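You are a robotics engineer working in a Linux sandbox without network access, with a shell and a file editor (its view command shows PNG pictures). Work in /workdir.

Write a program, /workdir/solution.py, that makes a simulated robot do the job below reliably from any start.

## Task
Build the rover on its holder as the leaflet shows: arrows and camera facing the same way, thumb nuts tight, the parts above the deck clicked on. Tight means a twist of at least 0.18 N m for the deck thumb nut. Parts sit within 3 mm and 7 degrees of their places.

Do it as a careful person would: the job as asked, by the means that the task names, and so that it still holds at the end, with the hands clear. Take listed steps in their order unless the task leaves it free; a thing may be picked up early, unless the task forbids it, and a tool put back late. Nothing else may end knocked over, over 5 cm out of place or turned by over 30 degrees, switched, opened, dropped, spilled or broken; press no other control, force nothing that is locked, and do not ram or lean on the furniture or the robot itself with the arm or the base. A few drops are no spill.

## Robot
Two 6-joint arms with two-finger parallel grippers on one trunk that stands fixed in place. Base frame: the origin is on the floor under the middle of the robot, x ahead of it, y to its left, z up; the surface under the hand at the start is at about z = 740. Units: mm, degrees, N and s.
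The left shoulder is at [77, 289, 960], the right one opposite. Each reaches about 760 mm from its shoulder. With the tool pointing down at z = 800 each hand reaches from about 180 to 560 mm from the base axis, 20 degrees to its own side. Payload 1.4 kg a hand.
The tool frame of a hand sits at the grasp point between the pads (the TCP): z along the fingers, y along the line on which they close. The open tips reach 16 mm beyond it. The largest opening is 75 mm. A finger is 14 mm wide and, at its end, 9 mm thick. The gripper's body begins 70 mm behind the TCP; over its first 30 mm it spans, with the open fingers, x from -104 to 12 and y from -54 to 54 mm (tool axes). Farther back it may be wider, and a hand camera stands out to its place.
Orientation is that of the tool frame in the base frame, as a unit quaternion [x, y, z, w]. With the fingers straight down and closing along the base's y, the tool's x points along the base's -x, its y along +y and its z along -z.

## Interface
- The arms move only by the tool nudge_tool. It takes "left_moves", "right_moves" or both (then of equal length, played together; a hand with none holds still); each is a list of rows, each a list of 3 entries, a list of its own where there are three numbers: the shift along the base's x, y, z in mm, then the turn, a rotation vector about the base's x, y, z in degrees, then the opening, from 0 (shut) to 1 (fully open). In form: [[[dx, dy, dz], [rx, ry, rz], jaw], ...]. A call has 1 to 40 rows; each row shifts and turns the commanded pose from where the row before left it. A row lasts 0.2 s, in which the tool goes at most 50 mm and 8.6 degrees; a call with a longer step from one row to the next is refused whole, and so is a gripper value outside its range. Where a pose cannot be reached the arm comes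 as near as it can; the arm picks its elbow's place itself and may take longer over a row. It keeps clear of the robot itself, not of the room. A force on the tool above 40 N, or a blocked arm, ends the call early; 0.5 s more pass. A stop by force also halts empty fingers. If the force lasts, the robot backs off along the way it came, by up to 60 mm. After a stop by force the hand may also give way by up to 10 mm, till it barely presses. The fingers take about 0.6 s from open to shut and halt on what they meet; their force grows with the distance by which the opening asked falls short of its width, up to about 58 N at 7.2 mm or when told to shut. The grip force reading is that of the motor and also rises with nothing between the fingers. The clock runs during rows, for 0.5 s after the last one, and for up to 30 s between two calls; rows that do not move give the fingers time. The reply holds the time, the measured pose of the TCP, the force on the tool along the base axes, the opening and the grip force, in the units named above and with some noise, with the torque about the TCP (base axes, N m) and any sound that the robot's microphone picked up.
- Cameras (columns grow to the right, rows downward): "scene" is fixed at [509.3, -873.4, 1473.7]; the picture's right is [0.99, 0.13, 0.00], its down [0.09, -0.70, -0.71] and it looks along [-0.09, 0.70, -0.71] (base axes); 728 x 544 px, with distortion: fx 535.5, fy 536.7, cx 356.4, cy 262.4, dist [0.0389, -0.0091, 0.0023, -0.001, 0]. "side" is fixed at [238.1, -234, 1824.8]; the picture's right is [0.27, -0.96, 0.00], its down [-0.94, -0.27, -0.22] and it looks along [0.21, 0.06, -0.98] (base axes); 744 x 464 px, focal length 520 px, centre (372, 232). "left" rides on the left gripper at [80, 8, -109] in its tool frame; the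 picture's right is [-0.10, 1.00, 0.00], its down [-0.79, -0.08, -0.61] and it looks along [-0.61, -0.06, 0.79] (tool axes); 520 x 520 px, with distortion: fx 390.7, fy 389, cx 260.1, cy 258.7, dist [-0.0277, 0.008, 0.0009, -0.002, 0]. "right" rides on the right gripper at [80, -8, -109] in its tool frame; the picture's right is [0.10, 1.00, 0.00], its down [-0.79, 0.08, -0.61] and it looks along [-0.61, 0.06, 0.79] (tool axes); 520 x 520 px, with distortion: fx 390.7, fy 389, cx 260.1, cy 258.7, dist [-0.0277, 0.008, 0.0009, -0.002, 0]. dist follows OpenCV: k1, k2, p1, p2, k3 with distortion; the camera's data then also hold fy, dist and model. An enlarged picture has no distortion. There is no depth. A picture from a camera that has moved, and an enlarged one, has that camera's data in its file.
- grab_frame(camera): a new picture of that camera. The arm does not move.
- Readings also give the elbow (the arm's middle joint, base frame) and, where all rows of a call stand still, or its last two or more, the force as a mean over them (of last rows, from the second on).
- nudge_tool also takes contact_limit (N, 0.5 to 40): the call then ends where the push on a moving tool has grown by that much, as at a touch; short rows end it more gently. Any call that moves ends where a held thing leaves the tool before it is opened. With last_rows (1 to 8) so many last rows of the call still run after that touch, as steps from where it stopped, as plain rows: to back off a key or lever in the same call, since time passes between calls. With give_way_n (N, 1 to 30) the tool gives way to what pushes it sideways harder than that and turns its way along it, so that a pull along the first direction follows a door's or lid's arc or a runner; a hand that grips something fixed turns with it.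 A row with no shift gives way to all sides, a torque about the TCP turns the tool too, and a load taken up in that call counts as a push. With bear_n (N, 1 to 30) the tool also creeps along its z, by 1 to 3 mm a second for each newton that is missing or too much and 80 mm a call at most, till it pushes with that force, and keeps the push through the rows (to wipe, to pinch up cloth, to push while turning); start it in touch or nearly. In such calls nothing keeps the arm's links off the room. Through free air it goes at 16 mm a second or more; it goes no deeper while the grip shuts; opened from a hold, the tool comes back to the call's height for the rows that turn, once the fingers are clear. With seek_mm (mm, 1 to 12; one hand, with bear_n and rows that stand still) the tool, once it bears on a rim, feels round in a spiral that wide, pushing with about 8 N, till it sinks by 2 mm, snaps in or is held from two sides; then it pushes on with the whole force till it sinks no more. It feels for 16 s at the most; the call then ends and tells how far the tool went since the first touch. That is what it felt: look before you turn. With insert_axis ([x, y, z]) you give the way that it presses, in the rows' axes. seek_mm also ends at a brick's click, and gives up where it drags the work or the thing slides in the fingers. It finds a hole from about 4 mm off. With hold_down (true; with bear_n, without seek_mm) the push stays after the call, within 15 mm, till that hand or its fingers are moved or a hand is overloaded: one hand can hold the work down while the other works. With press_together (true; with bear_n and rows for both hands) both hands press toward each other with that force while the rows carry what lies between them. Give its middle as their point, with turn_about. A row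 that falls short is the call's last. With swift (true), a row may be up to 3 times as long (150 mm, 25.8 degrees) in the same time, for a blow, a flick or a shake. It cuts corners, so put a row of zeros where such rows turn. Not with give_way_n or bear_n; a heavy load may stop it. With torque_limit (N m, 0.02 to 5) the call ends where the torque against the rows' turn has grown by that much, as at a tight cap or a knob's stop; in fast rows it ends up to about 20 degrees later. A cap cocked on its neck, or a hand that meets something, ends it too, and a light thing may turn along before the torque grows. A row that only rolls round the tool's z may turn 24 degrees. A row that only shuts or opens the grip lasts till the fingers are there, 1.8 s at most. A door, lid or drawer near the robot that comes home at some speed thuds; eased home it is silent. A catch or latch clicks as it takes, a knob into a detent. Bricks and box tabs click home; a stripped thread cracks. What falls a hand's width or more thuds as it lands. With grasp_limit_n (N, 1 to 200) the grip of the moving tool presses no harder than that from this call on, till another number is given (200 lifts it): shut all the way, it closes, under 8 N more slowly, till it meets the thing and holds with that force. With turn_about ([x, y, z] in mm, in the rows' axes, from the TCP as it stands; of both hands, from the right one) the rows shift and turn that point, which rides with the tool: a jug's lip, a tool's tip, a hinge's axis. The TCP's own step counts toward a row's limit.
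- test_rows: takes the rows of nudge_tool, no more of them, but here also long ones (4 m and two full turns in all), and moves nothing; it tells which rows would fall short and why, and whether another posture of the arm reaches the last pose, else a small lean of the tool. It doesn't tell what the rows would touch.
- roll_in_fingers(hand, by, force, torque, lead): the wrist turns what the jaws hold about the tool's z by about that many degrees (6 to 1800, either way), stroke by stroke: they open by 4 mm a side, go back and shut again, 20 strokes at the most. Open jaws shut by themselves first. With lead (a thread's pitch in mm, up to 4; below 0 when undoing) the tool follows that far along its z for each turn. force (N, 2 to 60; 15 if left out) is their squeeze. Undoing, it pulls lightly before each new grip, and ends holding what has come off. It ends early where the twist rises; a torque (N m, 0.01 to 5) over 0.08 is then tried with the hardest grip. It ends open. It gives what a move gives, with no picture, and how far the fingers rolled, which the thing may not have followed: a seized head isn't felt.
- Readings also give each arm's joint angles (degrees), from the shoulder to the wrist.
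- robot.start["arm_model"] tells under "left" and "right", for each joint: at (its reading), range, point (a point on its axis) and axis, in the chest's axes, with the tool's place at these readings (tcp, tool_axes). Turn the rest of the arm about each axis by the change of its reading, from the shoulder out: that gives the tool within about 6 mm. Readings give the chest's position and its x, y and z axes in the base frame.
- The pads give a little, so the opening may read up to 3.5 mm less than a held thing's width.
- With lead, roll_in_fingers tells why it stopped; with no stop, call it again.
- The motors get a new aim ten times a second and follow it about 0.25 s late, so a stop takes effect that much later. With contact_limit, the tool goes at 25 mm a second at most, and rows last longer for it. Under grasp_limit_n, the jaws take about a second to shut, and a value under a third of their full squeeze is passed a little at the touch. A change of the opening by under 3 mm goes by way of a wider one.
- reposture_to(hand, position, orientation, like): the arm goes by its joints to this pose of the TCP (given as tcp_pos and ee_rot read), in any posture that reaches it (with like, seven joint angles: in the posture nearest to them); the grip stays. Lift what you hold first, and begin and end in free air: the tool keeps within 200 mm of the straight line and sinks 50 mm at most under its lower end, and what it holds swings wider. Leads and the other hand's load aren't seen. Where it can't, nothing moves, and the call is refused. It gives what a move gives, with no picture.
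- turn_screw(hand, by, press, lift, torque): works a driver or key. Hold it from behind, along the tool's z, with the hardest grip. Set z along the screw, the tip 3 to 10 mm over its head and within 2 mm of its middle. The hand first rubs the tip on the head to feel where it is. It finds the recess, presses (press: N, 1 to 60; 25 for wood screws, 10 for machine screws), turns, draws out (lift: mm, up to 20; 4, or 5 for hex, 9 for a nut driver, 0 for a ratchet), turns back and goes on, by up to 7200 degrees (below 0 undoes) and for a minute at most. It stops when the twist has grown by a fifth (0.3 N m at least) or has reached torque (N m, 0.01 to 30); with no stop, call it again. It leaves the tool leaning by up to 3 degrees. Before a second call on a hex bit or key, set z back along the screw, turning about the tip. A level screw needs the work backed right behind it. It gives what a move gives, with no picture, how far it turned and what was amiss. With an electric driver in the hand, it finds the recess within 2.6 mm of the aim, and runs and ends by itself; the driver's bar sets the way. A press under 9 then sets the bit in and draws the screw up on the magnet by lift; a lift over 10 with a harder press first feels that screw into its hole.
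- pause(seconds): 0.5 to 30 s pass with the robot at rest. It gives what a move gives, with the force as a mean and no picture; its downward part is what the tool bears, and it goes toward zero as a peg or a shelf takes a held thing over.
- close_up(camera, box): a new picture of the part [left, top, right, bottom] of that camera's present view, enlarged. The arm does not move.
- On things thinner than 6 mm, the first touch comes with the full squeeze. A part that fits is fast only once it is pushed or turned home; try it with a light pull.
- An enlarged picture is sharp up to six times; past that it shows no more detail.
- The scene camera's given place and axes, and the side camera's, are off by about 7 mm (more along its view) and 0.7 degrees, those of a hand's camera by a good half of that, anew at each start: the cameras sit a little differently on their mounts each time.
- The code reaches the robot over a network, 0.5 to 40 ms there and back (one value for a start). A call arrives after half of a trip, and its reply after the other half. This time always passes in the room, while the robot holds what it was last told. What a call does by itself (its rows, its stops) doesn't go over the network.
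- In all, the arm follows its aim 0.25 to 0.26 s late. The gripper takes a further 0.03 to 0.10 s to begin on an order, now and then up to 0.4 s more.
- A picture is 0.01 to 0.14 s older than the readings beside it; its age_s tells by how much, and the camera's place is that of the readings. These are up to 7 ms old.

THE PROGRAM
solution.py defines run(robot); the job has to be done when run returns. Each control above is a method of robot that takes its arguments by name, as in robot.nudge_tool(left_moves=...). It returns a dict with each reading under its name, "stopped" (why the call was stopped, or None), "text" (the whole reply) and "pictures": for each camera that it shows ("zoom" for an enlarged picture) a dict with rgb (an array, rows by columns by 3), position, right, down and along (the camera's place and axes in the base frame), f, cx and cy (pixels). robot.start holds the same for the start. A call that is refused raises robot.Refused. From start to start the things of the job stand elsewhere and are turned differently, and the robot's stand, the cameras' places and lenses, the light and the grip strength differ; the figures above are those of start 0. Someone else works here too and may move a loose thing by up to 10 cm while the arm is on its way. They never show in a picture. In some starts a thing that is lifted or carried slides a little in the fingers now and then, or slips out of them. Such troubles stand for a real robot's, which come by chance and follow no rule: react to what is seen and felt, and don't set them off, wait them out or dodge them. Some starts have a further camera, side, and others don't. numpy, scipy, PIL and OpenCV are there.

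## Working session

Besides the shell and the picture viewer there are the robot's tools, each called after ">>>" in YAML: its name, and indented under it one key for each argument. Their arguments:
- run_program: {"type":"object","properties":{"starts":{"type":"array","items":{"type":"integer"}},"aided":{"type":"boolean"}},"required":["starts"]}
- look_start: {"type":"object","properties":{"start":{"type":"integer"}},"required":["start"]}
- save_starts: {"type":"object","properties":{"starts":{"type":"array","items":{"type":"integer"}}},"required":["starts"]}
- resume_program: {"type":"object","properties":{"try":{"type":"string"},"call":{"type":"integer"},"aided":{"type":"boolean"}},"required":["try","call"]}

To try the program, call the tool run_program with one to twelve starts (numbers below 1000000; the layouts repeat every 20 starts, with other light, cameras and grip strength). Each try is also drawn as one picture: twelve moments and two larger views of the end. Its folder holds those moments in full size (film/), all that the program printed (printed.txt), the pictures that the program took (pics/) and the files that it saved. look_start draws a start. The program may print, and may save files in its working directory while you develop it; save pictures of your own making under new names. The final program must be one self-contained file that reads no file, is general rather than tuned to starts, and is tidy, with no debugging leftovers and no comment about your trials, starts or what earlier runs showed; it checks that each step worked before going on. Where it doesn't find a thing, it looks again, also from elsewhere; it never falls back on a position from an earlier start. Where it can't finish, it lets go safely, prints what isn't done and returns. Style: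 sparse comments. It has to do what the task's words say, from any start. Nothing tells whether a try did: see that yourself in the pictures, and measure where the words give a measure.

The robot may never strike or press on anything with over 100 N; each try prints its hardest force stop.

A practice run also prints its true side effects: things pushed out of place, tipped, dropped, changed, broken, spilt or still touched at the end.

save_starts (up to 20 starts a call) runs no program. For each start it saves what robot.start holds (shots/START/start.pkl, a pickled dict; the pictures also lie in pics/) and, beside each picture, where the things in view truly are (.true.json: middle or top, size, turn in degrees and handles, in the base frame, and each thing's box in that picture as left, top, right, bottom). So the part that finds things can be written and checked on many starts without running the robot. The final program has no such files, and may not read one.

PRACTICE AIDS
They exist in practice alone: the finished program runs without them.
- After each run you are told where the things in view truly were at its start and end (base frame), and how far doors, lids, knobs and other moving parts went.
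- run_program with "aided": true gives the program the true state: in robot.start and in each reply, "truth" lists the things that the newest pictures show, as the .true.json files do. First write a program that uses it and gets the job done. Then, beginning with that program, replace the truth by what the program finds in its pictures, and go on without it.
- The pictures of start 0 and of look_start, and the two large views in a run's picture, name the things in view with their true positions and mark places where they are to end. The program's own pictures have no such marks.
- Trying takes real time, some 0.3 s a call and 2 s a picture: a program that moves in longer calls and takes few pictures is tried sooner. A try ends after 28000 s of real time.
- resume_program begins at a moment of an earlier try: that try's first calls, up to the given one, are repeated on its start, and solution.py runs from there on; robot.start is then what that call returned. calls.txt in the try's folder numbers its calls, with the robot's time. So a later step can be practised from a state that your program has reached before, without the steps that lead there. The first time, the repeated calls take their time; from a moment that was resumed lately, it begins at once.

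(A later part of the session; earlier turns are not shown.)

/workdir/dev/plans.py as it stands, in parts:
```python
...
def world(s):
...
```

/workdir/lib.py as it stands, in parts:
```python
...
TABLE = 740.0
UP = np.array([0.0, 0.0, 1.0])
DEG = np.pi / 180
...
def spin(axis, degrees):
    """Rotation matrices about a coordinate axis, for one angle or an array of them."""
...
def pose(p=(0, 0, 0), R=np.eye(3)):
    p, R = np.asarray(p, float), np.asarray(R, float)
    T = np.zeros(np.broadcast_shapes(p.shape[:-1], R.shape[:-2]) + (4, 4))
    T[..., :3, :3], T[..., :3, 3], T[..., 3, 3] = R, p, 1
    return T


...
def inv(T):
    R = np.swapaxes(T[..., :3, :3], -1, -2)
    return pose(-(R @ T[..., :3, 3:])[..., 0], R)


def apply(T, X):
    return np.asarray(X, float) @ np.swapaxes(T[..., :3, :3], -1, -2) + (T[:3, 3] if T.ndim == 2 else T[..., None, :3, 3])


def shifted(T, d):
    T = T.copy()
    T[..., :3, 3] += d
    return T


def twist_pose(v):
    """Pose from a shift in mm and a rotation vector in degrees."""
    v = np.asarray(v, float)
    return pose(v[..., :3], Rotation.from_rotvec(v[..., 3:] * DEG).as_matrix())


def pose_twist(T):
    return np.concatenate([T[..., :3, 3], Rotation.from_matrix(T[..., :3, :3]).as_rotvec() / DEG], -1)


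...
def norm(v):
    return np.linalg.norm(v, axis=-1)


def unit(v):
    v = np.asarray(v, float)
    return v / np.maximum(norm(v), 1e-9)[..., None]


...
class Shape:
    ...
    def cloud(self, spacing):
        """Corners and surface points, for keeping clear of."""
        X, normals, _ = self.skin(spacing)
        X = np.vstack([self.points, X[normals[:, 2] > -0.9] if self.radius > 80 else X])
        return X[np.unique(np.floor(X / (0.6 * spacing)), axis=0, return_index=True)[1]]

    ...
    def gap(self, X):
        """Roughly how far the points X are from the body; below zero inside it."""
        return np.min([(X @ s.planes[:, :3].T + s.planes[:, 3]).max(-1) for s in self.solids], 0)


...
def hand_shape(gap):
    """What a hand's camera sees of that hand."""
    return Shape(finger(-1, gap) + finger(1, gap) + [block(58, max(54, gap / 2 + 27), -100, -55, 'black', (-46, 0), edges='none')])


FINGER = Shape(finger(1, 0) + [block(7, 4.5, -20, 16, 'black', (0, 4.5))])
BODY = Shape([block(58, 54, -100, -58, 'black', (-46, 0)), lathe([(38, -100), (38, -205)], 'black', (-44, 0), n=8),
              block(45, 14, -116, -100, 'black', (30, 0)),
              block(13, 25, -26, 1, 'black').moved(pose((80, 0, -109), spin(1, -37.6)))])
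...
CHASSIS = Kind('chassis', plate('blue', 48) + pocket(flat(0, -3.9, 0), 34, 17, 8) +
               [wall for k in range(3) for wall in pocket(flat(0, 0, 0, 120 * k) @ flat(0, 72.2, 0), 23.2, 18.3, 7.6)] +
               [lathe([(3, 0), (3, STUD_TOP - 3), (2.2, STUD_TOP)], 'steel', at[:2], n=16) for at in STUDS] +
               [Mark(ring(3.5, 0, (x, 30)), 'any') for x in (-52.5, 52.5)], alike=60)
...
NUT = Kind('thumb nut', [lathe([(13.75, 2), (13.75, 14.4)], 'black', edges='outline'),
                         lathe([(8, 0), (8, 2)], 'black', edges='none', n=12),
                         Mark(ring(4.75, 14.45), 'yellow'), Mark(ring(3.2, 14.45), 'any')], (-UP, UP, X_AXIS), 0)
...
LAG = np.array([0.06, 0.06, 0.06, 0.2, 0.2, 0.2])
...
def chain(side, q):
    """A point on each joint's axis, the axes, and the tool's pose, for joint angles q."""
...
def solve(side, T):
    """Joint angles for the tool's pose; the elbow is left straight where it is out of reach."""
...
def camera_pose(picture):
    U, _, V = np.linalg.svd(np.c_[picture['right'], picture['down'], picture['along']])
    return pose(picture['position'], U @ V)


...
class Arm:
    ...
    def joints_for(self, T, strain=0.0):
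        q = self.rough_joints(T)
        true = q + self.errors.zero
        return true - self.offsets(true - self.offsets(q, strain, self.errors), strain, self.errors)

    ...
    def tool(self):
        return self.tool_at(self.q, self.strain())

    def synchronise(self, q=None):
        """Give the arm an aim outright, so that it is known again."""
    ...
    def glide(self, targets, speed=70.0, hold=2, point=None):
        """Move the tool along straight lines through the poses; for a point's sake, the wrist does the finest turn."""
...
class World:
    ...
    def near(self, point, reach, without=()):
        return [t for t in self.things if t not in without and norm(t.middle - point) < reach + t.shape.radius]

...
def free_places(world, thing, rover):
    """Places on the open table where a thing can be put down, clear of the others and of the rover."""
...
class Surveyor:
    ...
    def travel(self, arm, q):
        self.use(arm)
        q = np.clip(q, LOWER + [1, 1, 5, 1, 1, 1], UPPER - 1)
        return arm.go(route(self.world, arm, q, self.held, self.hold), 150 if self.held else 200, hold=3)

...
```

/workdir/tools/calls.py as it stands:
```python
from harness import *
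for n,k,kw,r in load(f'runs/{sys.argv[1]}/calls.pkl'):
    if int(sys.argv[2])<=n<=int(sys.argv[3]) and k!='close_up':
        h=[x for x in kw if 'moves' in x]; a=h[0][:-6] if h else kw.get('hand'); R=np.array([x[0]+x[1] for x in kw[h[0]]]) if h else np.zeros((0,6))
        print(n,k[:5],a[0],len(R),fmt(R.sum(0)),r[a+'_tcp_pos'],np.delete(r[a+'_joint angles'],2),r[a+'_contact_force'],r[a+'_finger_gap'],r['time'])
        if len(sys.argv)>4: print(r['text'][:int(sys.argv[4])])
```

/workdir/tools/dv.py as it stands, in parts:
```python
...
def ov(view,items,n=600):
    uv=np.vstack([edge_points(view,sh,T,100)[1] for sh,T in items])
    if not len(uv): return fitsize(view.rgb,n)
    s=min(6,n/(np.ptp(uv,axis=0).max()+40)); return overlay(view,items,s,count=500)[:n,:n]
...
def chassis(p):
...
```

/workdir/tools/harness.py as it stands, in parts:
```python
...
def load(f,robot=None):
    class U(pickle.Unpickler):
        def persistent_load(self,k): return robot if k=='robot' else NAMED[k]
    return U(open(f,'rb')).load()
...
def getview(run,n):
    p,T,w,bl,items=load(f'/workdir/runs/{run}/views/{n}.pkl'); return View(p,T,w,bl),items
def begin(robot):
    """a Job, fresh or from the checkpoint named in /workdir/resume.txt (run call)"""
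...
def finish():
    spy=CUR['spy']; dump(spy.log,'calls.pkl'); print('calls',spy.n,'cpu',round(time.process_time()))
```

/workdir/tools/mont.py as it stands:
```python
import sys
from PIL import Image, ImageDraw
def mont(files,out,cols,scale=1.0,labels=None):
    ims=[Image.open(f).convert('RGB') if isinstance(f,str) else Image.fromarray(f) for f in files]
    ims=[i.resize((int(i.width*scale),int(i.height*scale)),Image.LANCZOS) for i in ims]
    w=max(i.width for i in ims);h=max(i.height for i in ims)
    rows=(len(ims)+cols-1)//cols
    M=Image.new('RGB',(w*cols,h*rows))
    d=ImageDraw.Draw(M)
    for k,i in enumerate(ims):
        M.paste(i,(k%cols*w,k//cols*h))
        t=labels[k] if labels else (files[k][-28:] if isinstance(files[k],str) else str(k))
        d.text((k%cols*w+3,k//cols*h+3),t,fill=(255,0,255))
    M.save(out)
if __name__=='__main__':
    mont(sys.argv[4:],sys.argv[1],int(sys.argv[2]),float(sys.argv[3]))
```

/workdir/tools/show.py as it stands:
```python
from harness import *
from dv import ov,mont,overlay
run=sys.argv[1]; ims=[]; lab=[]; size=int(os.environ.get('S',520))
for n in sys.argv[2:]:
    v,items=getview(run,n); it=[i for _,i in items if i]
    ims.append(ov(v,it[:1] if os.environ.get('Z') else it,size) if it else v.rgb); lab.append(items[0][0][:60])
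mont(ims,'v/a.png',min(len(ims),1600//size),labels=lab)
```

```bash
cd /workdir && grep -vE "refit|hold \[" runs/024_start1/say.txt | cut -c1-130 | sed 's/  */ /g' | head -150
```

```text
56 == battery [400.5 154.4 750.3] right seat 0 1.13 22.54 22.50
61 at grasp [-0.9 0.1 -0.6 -0.4 0.0 -0.2] 0.92 0.93
62 closed -0.90
65 base [3.6 1.0 1.3 0.1 0.1 0.2] 0.57 0.59
66 at [3.6 0.8 8.4 -0.4 -0.4 -0.7]
67 at [1.5 -0.4 30.2 0.0 -0.0 0.0]
68 base [2.6 1.8 0.8 0.1 0.1 -0.1] 0.57 0.58
69 at [2.5 2.4 7.9 -0.4 -0.9 0.1]
70 at [0.3 -0.1 29.7 0.1 -0.2 -0.1]
71 base [3.0 2.0 0.6 0.1 0.1 -0.1] 0.57 0.57
72 at [2.3 1.9 1.6 -0.6 -0.1 0.1]
73 pushed [-0.1 -0.7 1.0 -0.5 0.0 -0.2]
74 base [3.3 1.1 1.3 0.2 0.3 0.0] 0.55 0.56
74 seated [-0.1 0.6 1.0 -0.1 -0.5 -0.3]
77 == wheel drive [475.9 312.3 759.6] left seat 1 0.43 12.68 7.50
82 at grasp [-1.7 1.2 -0.7 0.0 -0.1 -0.1] 0.87 0.98
83 closed -0.60
86 moving [0.1 0.5 -1.0 0.5 0.0 0.1]
88 moving [0.1 0.5 -1.0 0.5 0.0 0.1]
90 moving [0.1 0.4 -0.7 0.4 0.0 0.1]
91 base [0.2 0.8 0.1 -0.1 0.0 0.0] 0.63 0.33
92 at [-2.6 1.8 8.1 0.6 -0.1 0.2]
93 at [2.0 0.1 31.5 -0.3 -0.3 -0.1]
94 moving [0.1 0.2 -0.4 0.3 0.0 0.1]
96 moving [0.1 0.2 -0.3 0.1 0.0 0.1]
98 moving [0.1 0.1 -0.2 0.1 0.0 0.1]
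99 base [-0.1 0.2 -0.0 -0.1 -0.0 0.0] 0.65 0.34
100 at [-1.3 0.0 1.3 -0.0 0.2 -0.3]
101 pushed [-0.1 -0.3 0.6 0.0 0.0 -0.3]
102 moving [0.1 0.2 -0.4 0.2 0.1 0.1]
104 moving [0.1 0.3 -0.5 0.3 0.0 0.1]
106 moving [0.1 0.3 -0.5 0.3 0.0 0.1]
107 base [-0.3 0.5 0.3 0.0 0.1 -0.1] 0.69 0.28
107 seated [0.1 -0.6 0.7 -0.3 -0.4 -0.0]
110 == wheel drive [502.5 175.1 762.0] left seat None 1.55 11.41 11.84
114 at grasp [0.9 -2.9 1.3 0.5 -0.4 3.1] 0.85 0.78
116 at grasp [-1.4 -1.8 0.4 -0.0 -0.5 0.2] 0.81 0.78
117 closed -0.10
121 at [0.4 -1.3 0.4 0.3 -0.2 -0.2]
124 == wheel drive [408.3 199.1 762.0] right seat 0 0.77 27.10 7.50
129 at grasp [-3.1 -2.0 -2.6 0.6 -0.5 1.8] 0.84 0.79
131 at grasp [-4.2 -1.8 1.3 1.1 -0.5 2.7] 0.82 0.78
133 at grasp [1.2 -0.9 0.1 0.2 -0.0 0.4] 0.83 0.78
134 closed -0.10
139 base [-2.0 1.6 2.1 0.2 -0.1 -0.2] 0.77 0.28
140 at [5.6 0.1 6.6 1.2 0.3 -0.2]
141 at [0.0 1.2 29.2 -0.0 -0.2 0.1]
142 base [-2.5 0.7 1.8 0.1 -0.0 -0.1] 0.81 0.26
143 at [5.2 2.9 7.7 0.8 0.9 0.3]
144 at [0.9 -1.0 30.4 0.1 0.4 0.1]
145 moving [0.0 -0.1 0.2 0.0 -0.1 0.0]
147 moving [-0.0 -0.2 0.3 -0.1 -0.1 -0.0]
149 moving [0.0 -0.2 0.2 -0.1 -0.1 0.0]
150 base [-1.6 1.6 1.7 0.2 -0.1 -0.1] 0.82 0.26
151 at [2.4 0.7 1.3 0.5 0.6 -0.0]
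152 pushed [-1.1 0.7 0.3 0.6 0.6 0.0]
153 base [-2.5 2.1 1.5 0.2 0.0 -0.1] 0.75 0.23
153 seated [-0.3 -0.5 0.9 0.0 0.6 0.1]
156 == wheel drive [631.2 319.5 761.5] left seat None 1.52 19.92 19.34
161 at grasp [1.9 -2.2 3.2 0.2 -0.0 0.9] 0.85 0.82
163 at grasp [1.6 -2.8 2.7 0.4 -0.1 0.4] 0.90 0.83
165 at grasp [1.5 -3.0 2.5 0.4 -0.2 0.4] 0.86 0.83
166 closed 9.90
168 == wheel drive [634.8 315.1 760.8] left seat None 2.17 19.25 19.34
172 moving [0.1 -0.1 0.2 -0.1 0.0 0.1]
174 at grasp [0.2 -2.1 1.7 0.2 0.4 -0.5] 0.85 0.93
175 closed 0.20
178 moving [0.2 0.0 0.0 -0.0 0.1 0.2]
180 moving [0.2 0.1 -0.0 -0.0 0.1 0.2]
182 moving [0.2 0.1 -0.0 0.0 0.1 0.2]
184 at [1.6 -0.1 0.4 0.4 -0.3 -0.2]
187 == wheel drive [385.4 176.1 762.0] right seat 2 0.44 12.23 7.50
190 moving [0.1 0.0 -0.1 0.1 -0.0 0.1]
192 moving [0.1 -0.0 -0.1 0.1 -0.0 0.1]
194 moving [0.1 0.0 -0.1 0.1 -0.0 0.1]
197 at grasp [-1.5 -2.6 -3.7 0.4 -0.2 -0.0] 0.85 0.98
199 moving [0.1 -0.2 0.4 -0.3 -0.0 0.0]
201 moving [0.1 -0.1 0.1 -0.1 0.0 0.0]
203 moving [0.1 0.0 -0.1 0.1 -0.0 0.1]
204 at grasp [-1.1 -0.6 -0.8 0.1 0.1 -0.1] 0.87 0.98
205 closed -0.60
208 base [-0.0 -2.0 1.0 -0.1 0.2 0.0] 0.65 0.32
209 at [3.5 0.7 6.6 -0.3 0.4 0.1]
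210 at [0.9 -0.8 29.4 0.3 -0.2 0.0]
211 base [0.1 -0.9 0.4 -0.1 0.1 -0.1] 0.64 0.34
212 at [2.1 1.0 1.3 -0.4 0.1 0.1]
213 pushed [0.1 -1.7 0.2 -0.2 0.2 0.3]
214 base [0.3 -2.0 0.3 -0.1 0.2 -0.0] 0.59 0.27
214 seated [0.5 -0.5 1.3 -0.6 -0.0 0.3]
217 == spacer [306.2 -136.7 758.7] right seat 0 0.04 0.93 0.00
221 at grasp [0.8 4.3 13.7 -1.2 -0.3 -0.6] 0.89 0.98
223 at grasp [0.6 4.4 13.9 -1.3 -0.3 -1.0] 0.89 0.98
225 at grasp [0.2 4.6 14.1 -1.3 -0.3 -1.5] 0.89 0.98
227 == spacer [308.5 -133.2 754.5] right seat 0 0.03 0.59 0.00
231 at grasp [-0.2 0.0 1.5 -0.0 0.2 -0.0] 0.87 0.95
232 closed -1.30
235 base [-1.8 1.2 0.7 -0.1 -0.2 -0.3] 0.64 0.60
236 at [2.1 1.0 51.2 -0.6 0.2 0.1]
237 at [-1.3 7.9 41.2 -3.2 -2.7 -0.3]
238 pushed [3.3 -9.0 47.2 -3.7 -2.5 -0.4]
239 base [-1.9 0.6 0.1 0.0 -0.1 -0.3] 0.67 0.53
239 seated [0.4 -4.7 50.2 1.9 3.1 -0.3]
241 at [1.6 -1.2 78.0 0.1 0.0 0.1]
242 base [-1.4 1.2 0.3 0.2 -0.2 -0.5] 0.66 0.60
243 at [1.2 0.3 47.6 -0.2 0.4 0.0]
244 at [0.8 -0.0 -0.7 -0.2 -0.1 -0.2]
245 pushed [-2.6 -0.0 -2.5 -0.0 0.1 -0.2]
246 base [-3.4 0.6 0.3 0.0 0.0 -0.6] 0.71 0.25
246 seated [0.3 0.3 -2.3 -0.4 -0.7 -0.2]
249 == spacer [451.2 95.0 757.7] right seat 1 0.28 8.04 7.50
253 at grasp [-0.1 0.1 -0.8 0.3 0.2 0.2] 0.96 1.00
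254 closed -2.20
257 base [2.2 -1.4 2.2 -0.2 -0.1 -0.8] 0.57 0.36
258 at [0.7 -1.2 47.6 0.0 -0.0 0.1]
259 at [0.9 -0.1 -0.6 0.2 -0.0 0.2]
260 pushed [1.0 -1.3 -4.0 -0.1 0.2 0.1]
261 base [3.0 -1.6 0.9 -0.0 -0.4 -0.3] 0.65 0.27
261 seated [-0.6 -0.3 0.0 -0.9 -0.2 -0.3]
264 == spacer [385.2 304.7 757.2] left seat 2 0.81 21.83 22.50
267 moving [0.1 -0.1 0.0 0.0 0.0 0.1]
269 moving [0.1 -0.1 -0.0 0.1 0.0 0.1]
271 moving [0.1 -0.0 -0.1 0.1 0.0 0.2]
274 moving [0.2 -0.1 -0.0 0.1 0.1 0.2]
276 moving [0.2 -0.1 -0.1 0.1 0.1 0.1]
278 moving [0.2 -0.1 -0.1 0.1 0.1 0.1]
279 at grasp [-1.8 0.2 -2.6 -0.1 1.0 -0.1] 0.97 0.98
281 at grasp [0.3 -0.3 0.4 -0.0 0.3 -0.0] 0.94 0.98
282 closed -2.20
285 base [1.0 0.4 0.4 0.5 0.1 -0.3] 0.68 0.45
286 at [0.7 0.2 46.9 -0.1 -0.3 -0.0]
287 at [0.5 -1.2 -0.4 -0.2 -0.4 -0.0]
288 pushed [1.1 -1.9 -1.6 -0.2 -0.6 -0.1]
289 base [0.0 -0.1 0.1 0.3 0.1 -0.2] 0.57 0.39
289 seated [0.3 -0.1 -0.4 1.4 0.0 -0.1]
```

```bash
cd /workdir && cat > /tmp/a.py <<'EOF'
from harness import *
import glob
C=load('runs/024_start1/calls.pkl'); files=sorted(glob.glob('runs/024_start1/pics/*zoom.json')); print(len(files),sum(c[1]=='close_up' for c in C))
pics=[json.load(open(f)) for f in files]; snaps=[i for i,c in enumerate(C) if c[1]=='close_up']; pics=pics[-len(snaps):]
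for name,side in(('right',1),('left',-1)):
    rows=[]
    for i,p in zip(snaps,pics):
        if C[i][2]['camera']!=name or C[i-1][1]!='nudge_tool': continue
        r=C[i-1][3]; T=pose(r[name+'_tcp_pos'],Rotation.from_quat(r[name+'_ee_rot']).as_matrix()); F=chain(side,np.delete(r[name+'_joint angles'],2))[2]; rows.append((T,F,camera_pose(p)))
    T,F,K=(np.array(x) for x in zip(*rows))
    for lab,A,B in(('fk-tcp',F,T),('tcp-cam',T,K),('fk-cam',F,K)):
        D=inv(A)@B; M=twist_pose(pose_twist(inv(D[0])@D).mean(0)); M=D[0]@M; e=pose_twist(D@inv(M)); print(name,lab,len(e),'sd',e.std(0), 'mean',pose_twist(M) if lab=='fk-tcp' else M[:3,3])
L=load('runs/022_start1/calls.pkl')
for n,k,kw,r in L[8:20]:
    T=pose(r['right_tcp_pos'],Rotation.from_quat(r['right_ee_rot']).as_matrix()); q=np.delete(r['right_joint angles'],2); print(n,q,solve(1,T)-q,T[:3,3]-chain(1,q)[2][:3,3])
EOF
./py /tmp/a.py
```

```text
76 75
right fk-tcp 35 sd [0.3  0.28 0.25 0.06 0.06 0.06] mean [ 0.08  0.07 -0.03 -0.02  0.    0.  ]
right tcp-cam 35 sd [0.36 0.29 0.19 0.06 0.07 0.04] mean [  80.22   -7.75 -108.78]
right fk-cam 35 sd [0.41 0.35 0.3  0.05 0.06 0.05] mean [  80.3    -7.71 -108.81]
left fk-tcp 21 sd [0.22 0.21 0.18 0.06 0.05 0.05] mean [-0.04  0.2   0.03  0.01 -0.01 -0.02]
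left tcp-cam 21 sd [0.19 0.31 0.15 0.05 0.04 0.03] mean [  80.18    7.5  -109.88]
left fk-cam 21 sd [0.29 0.36 0.2  0.04 0.05 0.04] mean [  80.16    7.69 -109.83]
9 [-15.2  47.2  60.4  71.9  92.1  53.4] [-0.05  0.06  0.04  0.03 -0.03 -0.1 ] [-0.47 -0.19 -0.53]
10 [-15.2  48.   60.5  71.8  92.1  53.4] [ 0.03  0.06 -0.12  0.11 -0.04 -0.01] [0.07 0.3  0.08]
11 [  2.7  54.4  42.2  81.9  80.6 -61.8] [-0.03 -0.   -0.05  0.04 -0.03 -0.07] [ 0.06 -0.17  0.19]
12 [  2.6  54.2  48.1  76.6  80.7 -61.8] [ 0.01 -0.08  0.12  0.01 -0.   -0.02] [-0.41  0.06  0.13]
13 [  2.5  54.3  48.4  76.5  81.1 -61.5] [ 0.02  0.18 -0.21  0.15  0.08 -0.02] [-0.   -0.09 -0.52]
14 [  2.5  54.2  48.8  76.9  80.7 -62. ] [-0.02  0.03  0.09 -0.03  0.05  0.07] [-0.37 -0.27 -0.6 ]
15 [  2.4  54.4  48.8  76.8  81.1 -62.1] [-0.03 -0.05  0.11 -0.04 -0.09 -0.14] [-0.12 -0.04 -0.08]
16 [  2.3  54.4  49.   76.9  81.1 -61.8] [ 0.07  0.2  -0.39  0.22 -0.02  0.04] [0.35 0.63 0.07]
17 [  2.4  54.3  49.1  77.5  81.3 -61. ] [ 0.01  0.14 -0.11  0.1   0.07  0.06] [-0.2  -0.14 -0.55]
18 [  2.4  54.5  49.6  77.2  81.2 -61. ] [ 0.03  0.01  0.06  0.03 -0.02  0.06] [-0.42  0.31 -0.28]
19 [ 29.9  -8.4 135.4  13.3  76.5  57.3] [ 0.04  0.01  0.01 -0.06 -0.02 -0.  ] [-0.09  0.29  0.01]
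20 [ 29.9  -5.4 138.7   8.2  76.5  57.3] [-0.01  0.13 -0.18  0.11 -0.06 -0.04] [0.37 0.29 0.19]
```

```bash
cd /workdir && cat > /tmp/a.py <<'EOF'
from harness import *
j=load('runs/024_start1/ck56.pkl')
for a in j.arms: print(a.name,pose_twist(a.mount),pose_twist(inv(a.mount)@a.camera),a.errors.values[24:], a.errors.slack, a.errors.flex)
EOF
./py /tmp/a.py; ./py tools/calls.py 024_start1 217 231;  ./py tools/calls.py 024_start1 158 167; grep -E "^(219|221|229|159|161|165) " runs/024_start1/say.txt; S=400 ./py tools/show.py 024_start1 219 221 165 239
```

```text
left [  80.69    7.87 -109.88  -28.43  -31.32   91.77] [ 1.12 -1.68 -4.45  0.33 -0.16 -0.26] [-0.52  0.09  0.06 -0.05  0.02 -0.03] [-0.15 -0.1  -0.08 -0.09 -0.06 -0.08] [ 0.    0.06  0.08  0.17  0.5  -0.  ]
right [  80.39   -7.73 -108.51  -30.6   -27.73   81.08] [ 0.37  2.24 -0.05  0.26  0.   -0.02] [-2.11  0.74  1.6   0.   -0.18 -0.01] [-0.15 -0.13 -0.1  -0.1  -0.06 -0.09] [-0.    0.    0.08  0.55  0.44 -0.  ]
217 nudge r 6 [6.4 0.7 51.1 0.6 -1.7 -0.0] [412.6, -194.7, 837.6] [ 17.8  26.  105.   39.4  82.7 -40.9] [-1.0, 0.3, -0.8] 62.0 352.5
218 nudge r 9 [-106.3 54.8 -6.2 -8.9 3.7 19.8] [316.9, -136.8, 838.2] [ 37.1  18.3 116.4  41.2  88.4 -41.6] [2.4, 0.6, -0.6] 43.0 355.4
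220 nudge r 10 [-4.4 6.1 -74.9 0.4 2.6 -3.6] [319.5, -130.3, 787.6] [ 37.6  25.9 119.3  30.3  88.8 -38.3] [-1.8, 0.1, 11.7] 32.7 358.4
222 nudge r 5 [2.0 -0.5 -0.7 0.4 0.1 1.4] [319.7, -130.5, 787.5] [ 37.6  25.9 119.3  30.2  88.8 -38.4] [-1.4, -1.9, 13.4] 32.7 360.1
224 nudge r 5 [0.1 0.1 -0.3 0.0 0.0 0.4] [320.6, -131.8, 787.5] [ 37.3  25.9 119.3  30.2  88.8 -38.8] [-2.5, -0.5, 14.7] 32.7 361.8
226 nudge r 5 [-0.3 0.6 -0.3 -0.1 0.0 0.9] [320.0, -131.0, 787.7] [ 37.6  25.9 119.3  30.3  88.8 -39.1] [-2.0, -0.9, 14.0] 32.7 363.5
227 nudge r 6 [16.4 4.1 70.8 0.8 -3.9 -1.9] [321.6, -131.8, 827.3] [ 37.4  20.6 116.   38.8  89.1 -39.2] [1.1, -0.2, -1.6] 33.1 365.3
228 nudge r 15 [-9.4 0.6 1.8 -2.4 -3.4 61.4] [319.6, -129.6, 837.6] [ 40.1  12.  125.5  38.3  87.7 -97.5] [1.4, -0.4, -0.8] 42.8 369.3
230 nudge r 10 [-7.4 -8.5 -67.6 -2.7 1.1 -0.3] [315.0, -131.4, 778.5] [ 40.5  20.7 131.1  24.5  87.9 -97.6] [0.5, 0.2, 0.6] 32.9 372.2
158 nudge l 17 [338.1 -138.6 -161.6 6.2 -19.5 23.3] [609.0, 310.5, 832.9] [-0.2 64.2 39.8 57.2 98.5 22.1] [-6.3, 1.0, 0.2] 71.2 272.5
160 nudge l 10 [-8.1 -6.4 -70.6 -1.5 2.9 -0.5] [609.2, 308.9, 772.8] [-0.2 68.9 44.  49.5 98.2 22.3] [-0.4, 0.5, 2.4] 61.5 275.4
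162 nudge l 4 [0.9 -1.2 -0.1 0.2 -0.1 -2.2] [608.8, 309.0, 771.9] [-0.1 69.  44.1 49.4 98.1 21.5] [-1.0, 2.0, 3.0] 61.5 276.9
164 nudge l 4 [-0.2 -0.5 -0.1 -0.1 -0.1 -0.3] [609.0, 308.8, 771.7] [-0.1 69.  44.1 49.4 98.1 21.3] [-0.8, -0.5, 0.9] 61.5 278.5
166 nudge l 1 [0.0 0.0 0.0 0.0 0.0 0.0] [609.1, 308.7, 771.6] [-0.1 69.  44.1 49.3 98.1 21. ] [0.2, 0.5, 4.4] 54.7 280.1
167 nudge l 1 [0.0 0.0 0.0 0.0 0.0 0.0] [607.4, 306.1, 766.3] [ 0.2 69.6 44.1 49.2 98.  21. ] [-3.1, -0.3, 1.6] 61.4 281.0
159 refit wheel drive [2.0 0.4 -0.7 -1.1 0.2 -0.1] 0.89 0.89 1.00
161 at grasp [1.9 -2.2 3.2 0.2 -0.0 0.9] 0.85 0.82
165 at grasp [1.5 -3.0 2.5 0.4 -0.2 0.4] 0.86 0.83
219 refit spacer [1.3 3.3 -2.9 0.2 0.6 -2.8] 0.85 0.97 1.00
221 at grasp [0.8 4.3 13.7 -1.2 -0.3 -0.6] 0.89 0.98
229 refit spacer [-3.5 -2.3 2.0 -0.4 0.2 0.7] 0.88 0.95 1.00
```

View /workdir/v/a.png

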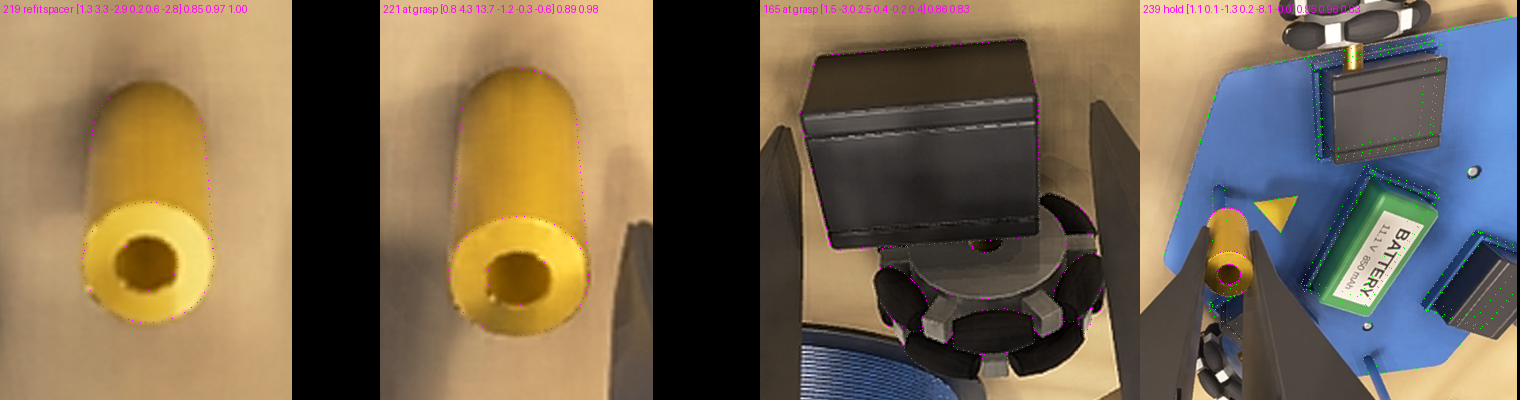

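```bash
cd /workdir && cat > /tmp/a.py <<'EOF'
from harness import *
from dv import ov,mont
j=load('runs/024_start1/ck217.pkl'); v,items=getview('024_start1',221); tool=v.blockers[0][1]; print(tool.round(2), j.chassis.T[:3,3])
for t in j.world.near(tool[:3,3],150):
    X=apply(t.T,t.shape.cloud(2 if t.shape.radius<80 else 3)); Y=apply(inv(tool),X); Z=Y.copy(); Z[:,1]=abs(Z[:,1])-16.4; d=FINGER.gap(Z); k=d.argmin(); b=BODY.gap(Y)
    print(t.kind.name,t.middle,'finger',d[k].round(1),Y[k],X[k],'body',b.min().round(1))
sh,T=items[0][1]; print(T[:3,3])
cv2.imwrite('v/a.png',cv2.resize(ov(v,[(CHASSIS.shape,j.chassis.T),(hand_shape(33),tool),(sh,T)],700)[...,::-1],None,fx=1,fy=1))
EOF
./py /tmp/a.py; ls runs/024_start1/film
```

```text
[[  -0.28   -0.96    0.02  311.82]
 [  -0.96    0.28   -0.   -133.21]
 [  -0.01   -0.02   -1.    786.9 ]
 [   0.      0.      0.      1.  ]] [ 441.57 -130.57  768.  ]
chassis [ 437.58 -130.36  793.5 ] finger 3.5 [  0.15 -26.9   19.51] [ 338.05 -140.91  768.  ] body 22.9
wheel drive [ 400.89 -208.07  780.45] finger 48.8 [ 39.96 -77.35  -3.72] [ 374.75 -193.27  792.1 ] body 45.7
wheel drive [394.79 -56.59 780.45] finger 43.0 [-82.5  -52.57  -3.32] [385.34 -68.78 791.93] body 38.3
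battery [ 437.68 -130.36  780.  ] finger 71.8 [-63.8  -97.23  19.1 ] [423.47 -99.26 770.4 ] body 55.5
spacer [ 306.17 -136.73  758.67] finger 3.4 [ 4.75 12.99 17.35] [ 298.43 -134.13  769.24] body 66.0
[ 307.97 -132.37  735.07]
00_108s.png
01_125s.png
02_148s.png
03_167s.png
04_188s.png
05_210s.png
06_253s.png
07_283s.png
08_319s.png
09_358s.png
10_426s.png
11_465s.png
```

View /workdir/v/a.png

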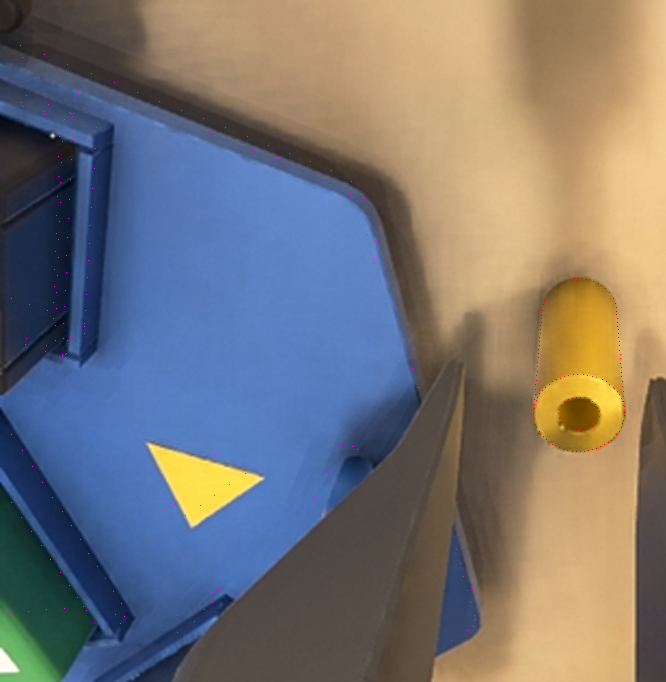

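```bash
cd /workdir && cat > solution.py <<'EOF'
import sys; sys.path[:0]=['/workdir','/workdir/tools']
from harness import *
def run(robot):
    job=begin(robot)
    for a in job.arms: a.synchronise()
    arm=job.arms[0]; nut=[t for t in job.world.things if t.kind is NUT][0]
    xy,c=free_places(job.world,nut,job.chassis.T); xy=xy[c<0.02]; r=norm(xy-[60,300]); L=[]
    arm.jaw=0
    for R,slant in ((380,0),(530,22)):
        p=xy[np.argmin(np.abs(r-R)+np.abs(xy[:,1]-380)*.05)]; d=p-[60,300]; T=pose((*p,TABLE+16),spin(2,np.arctan2(d[1],d[0])/DEG)@spin(1,180-slant))
        job.travel(arm,arm.joints_for(shifted(T,30*UP))); out=np.r_[unit(d),0]
        for lag in (0.08,0.14,0.2):
            for speed in (12,25,50):
                E=[]
                for k in range(3):
                    lib.LAG[3:]=lag
                    arm.glide([shifted(T,10*UP),shifted(T,-5*UP)],speed); e=arm.tool[:3,3]-T[:3,3]; E.append([e@out,e@np.cross(UP,out),e[2]])
                    arm.glide([shifted(T,24*UP)],60); e=arm.tool[:3,3]-T[:3,3]; E[-1]+=[e@out,e[2]-24]
                print(R,slant,lag,speed,np.mean(E,0),np.std(E,0))
    finish()
EOF
```

```text
(no output)
```

>>> resume_program:
  try: "017_start1"
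  call: 54

```text
start 1: the program ran to its end; ended at 372 s after 112 calls; force stops 0; side effects: none; picture: runs/025_start1/film.png
truly, at the start (base frame, mm): wheel drive middle [471.0, 313.0, 762.0], turned 142.0 degrees; wheel drive middle [505.0, 175.0, 762.0], turned -18.0 degrees; wheel drive middle [625.0, 325.0, 762.0], turned 27.0 degrees; battery pack middle [402.0, 150.0, 752.0], turned -96.0 degrees; deck spacer middle [381.0, 301.0, 760.0], turned 57.0 degrees; deck spacer middle [321.0, -143.0, 760.0], turned 103.0 degrees; deck spacer middle [456.0, 93.0, 760.0], turned -100.0 degrees; rover deck middle [425.0, -425.0, 754.0], turned -84.0 degrees; deck thumb nut middle [512.0, 20.0, 747.0], turned -69.0 degrees; deck thumb nut middle [339.0, 24.0, 747.0], turned -2.0 degrees; deck thumb nut middle [697.0, -167.0, 747.0], turned -17.0 degrees; driver board middle [614.0, -277.0, 749.0], turned 63.0 degrees; camera mast middle [605.0, -375.0, 787.0], turned -7.0 degrees; mast camera middle [726.0, -422.0, 763.0], turned -168.0 degrees; stop button middle [532.0, -590.0, 755.0], turned 27.0 degrees; rover chassis middle [450.0, -130.0, 793.0], turned -90.0 degrees
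truly, at the end (base frame, mm): wheel drive middle [471.0, 313.0, 762.0], turned 142.0 degrees; wheel drive middle [505.0, 175.0, 762.0], turned -18.0 degrees; wheel drive middle [625.0, 325.0, 762.0], turned 27.0 degrees; battery pack middle [402.0, 150.0, 752.0], turned -96.0 degrees; deck spacer middle [321.0, -143.0, 760.0], turned 103.0 degrees; deck spacer middle [456.0, 93.0, 760.0], turned -100.0 degrees; rover deck middle [425.0, -425.0, 754.0], turned -84.0 degrees; deck thumb nut middle [512.0, 20.0, 747.0], turned -69.0 degrees; deck thumb nut middle [339.0, 24.0, 747.0], turned -2.0 degrees; deck thumb nut middle [697.0, -167.0, 747.0], turned -17.0 degrees; driver board middle [614.0, -277.0, 749.0], turned 63.0 degrees; camera mast middle [605.0, -375.0, 787.0], turned -7.0 degrees; mast camera middle [726.0, -422.0, 763.0], turned -168.0 degrees; stop button middle [532.0, -590.0, 755.0], turned 27.0 degrees; wheel rest middle [614.0, 140.0, 750.0], turned -90.0 degrees; blue filament spool middle [854.0, 320.0, 772.0], turned -73.0 degrees
380 0 0.08 12 [-0.56  0.98  1.02  1.31  0.22] [0.17 0.2  0.09 0.85 0.39]
380 0 0.08 25 [-0.48 -0.04  0.98  1.19 -0.31] [0.43 0.02 0.05 0.74 0.42]
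380 0 0.08 50 [-2.41  0.29  1.07  0.44 -0.25] [0.14 0.07 0.05 0.91 0.65]
380 0 0.14 12 [-0.37  0.45  1.11  0.49 -0.62] [0.3  0.46 0.16 0.75 0.74]
380 0 0.14 25 [ 0.04 -0.1   0.98  0.7  -0.27] [0.15 0.06 0.13 1.34 0.88]
380 0 0.14 50 [-1.04  1.07  1.05  1.27  0.15] [0.17 0.07 0.11 0.92 0.7 ]
380 0 0.2 12 [ 0.44 -0.02  0.99  1.58 -0.38] [0.26 0.06 0.08 0.12 0.31]
380 0 0.2 25 [ 0.86  0.46  0.99  1.6  -0.15] [0.72 0.1  0.11 0.69 0.43]
380 0 0.2 50 [-0.43  1.08  0.87  0.39 -0.98] [0.55 0.18 0.08 0.15 0.13]
530 22 0.08 12 [-1.08  0.98  1.49  0.21 -0.2 ] [0.67 0.57 0.12 0.43 0.39]
530 22 0.08 25 [-1.92  1.06  1.32  0.39  0.16] [1.69 0.27 0.04 0.3  0.3 ]
530 22 0.08 50 [-2.82  1.06  1.32  0.3   0.65] [0.61 0.31 0.24 0.29 0.88]
530 22 0.14 12 [-0.37  1.12  1.3   0.62  0.33] [0.68 0.91 0.14 0.71 0.92]
530 22 0.14 25 [-0.25  1.67  1.23  1.97  0.72] [0.22 0.22 0.2  0.64 0.42]
530 22 0.14 50 [-1.06  1.14  1.46  1.19 -0.23] [0.64 0.55 0.01 0.79 0.94]
530 22 0.2 12 [0.17 1.53 1.37 0.15 0.4 ] [0.51 0.63 0.07 0.3  0.97]
530 22 0.2 25 [ 1.01  0.62  1.26 -0.09  0.4 ] [0.07 0.44 0.05 0.9  1.03]
530 22 0.2 50 [-0.97  1.32  1.32 -0.44  0.69] [0.24 0.56 0.03 0.32 0.67]
calls 166 cpu 7
```

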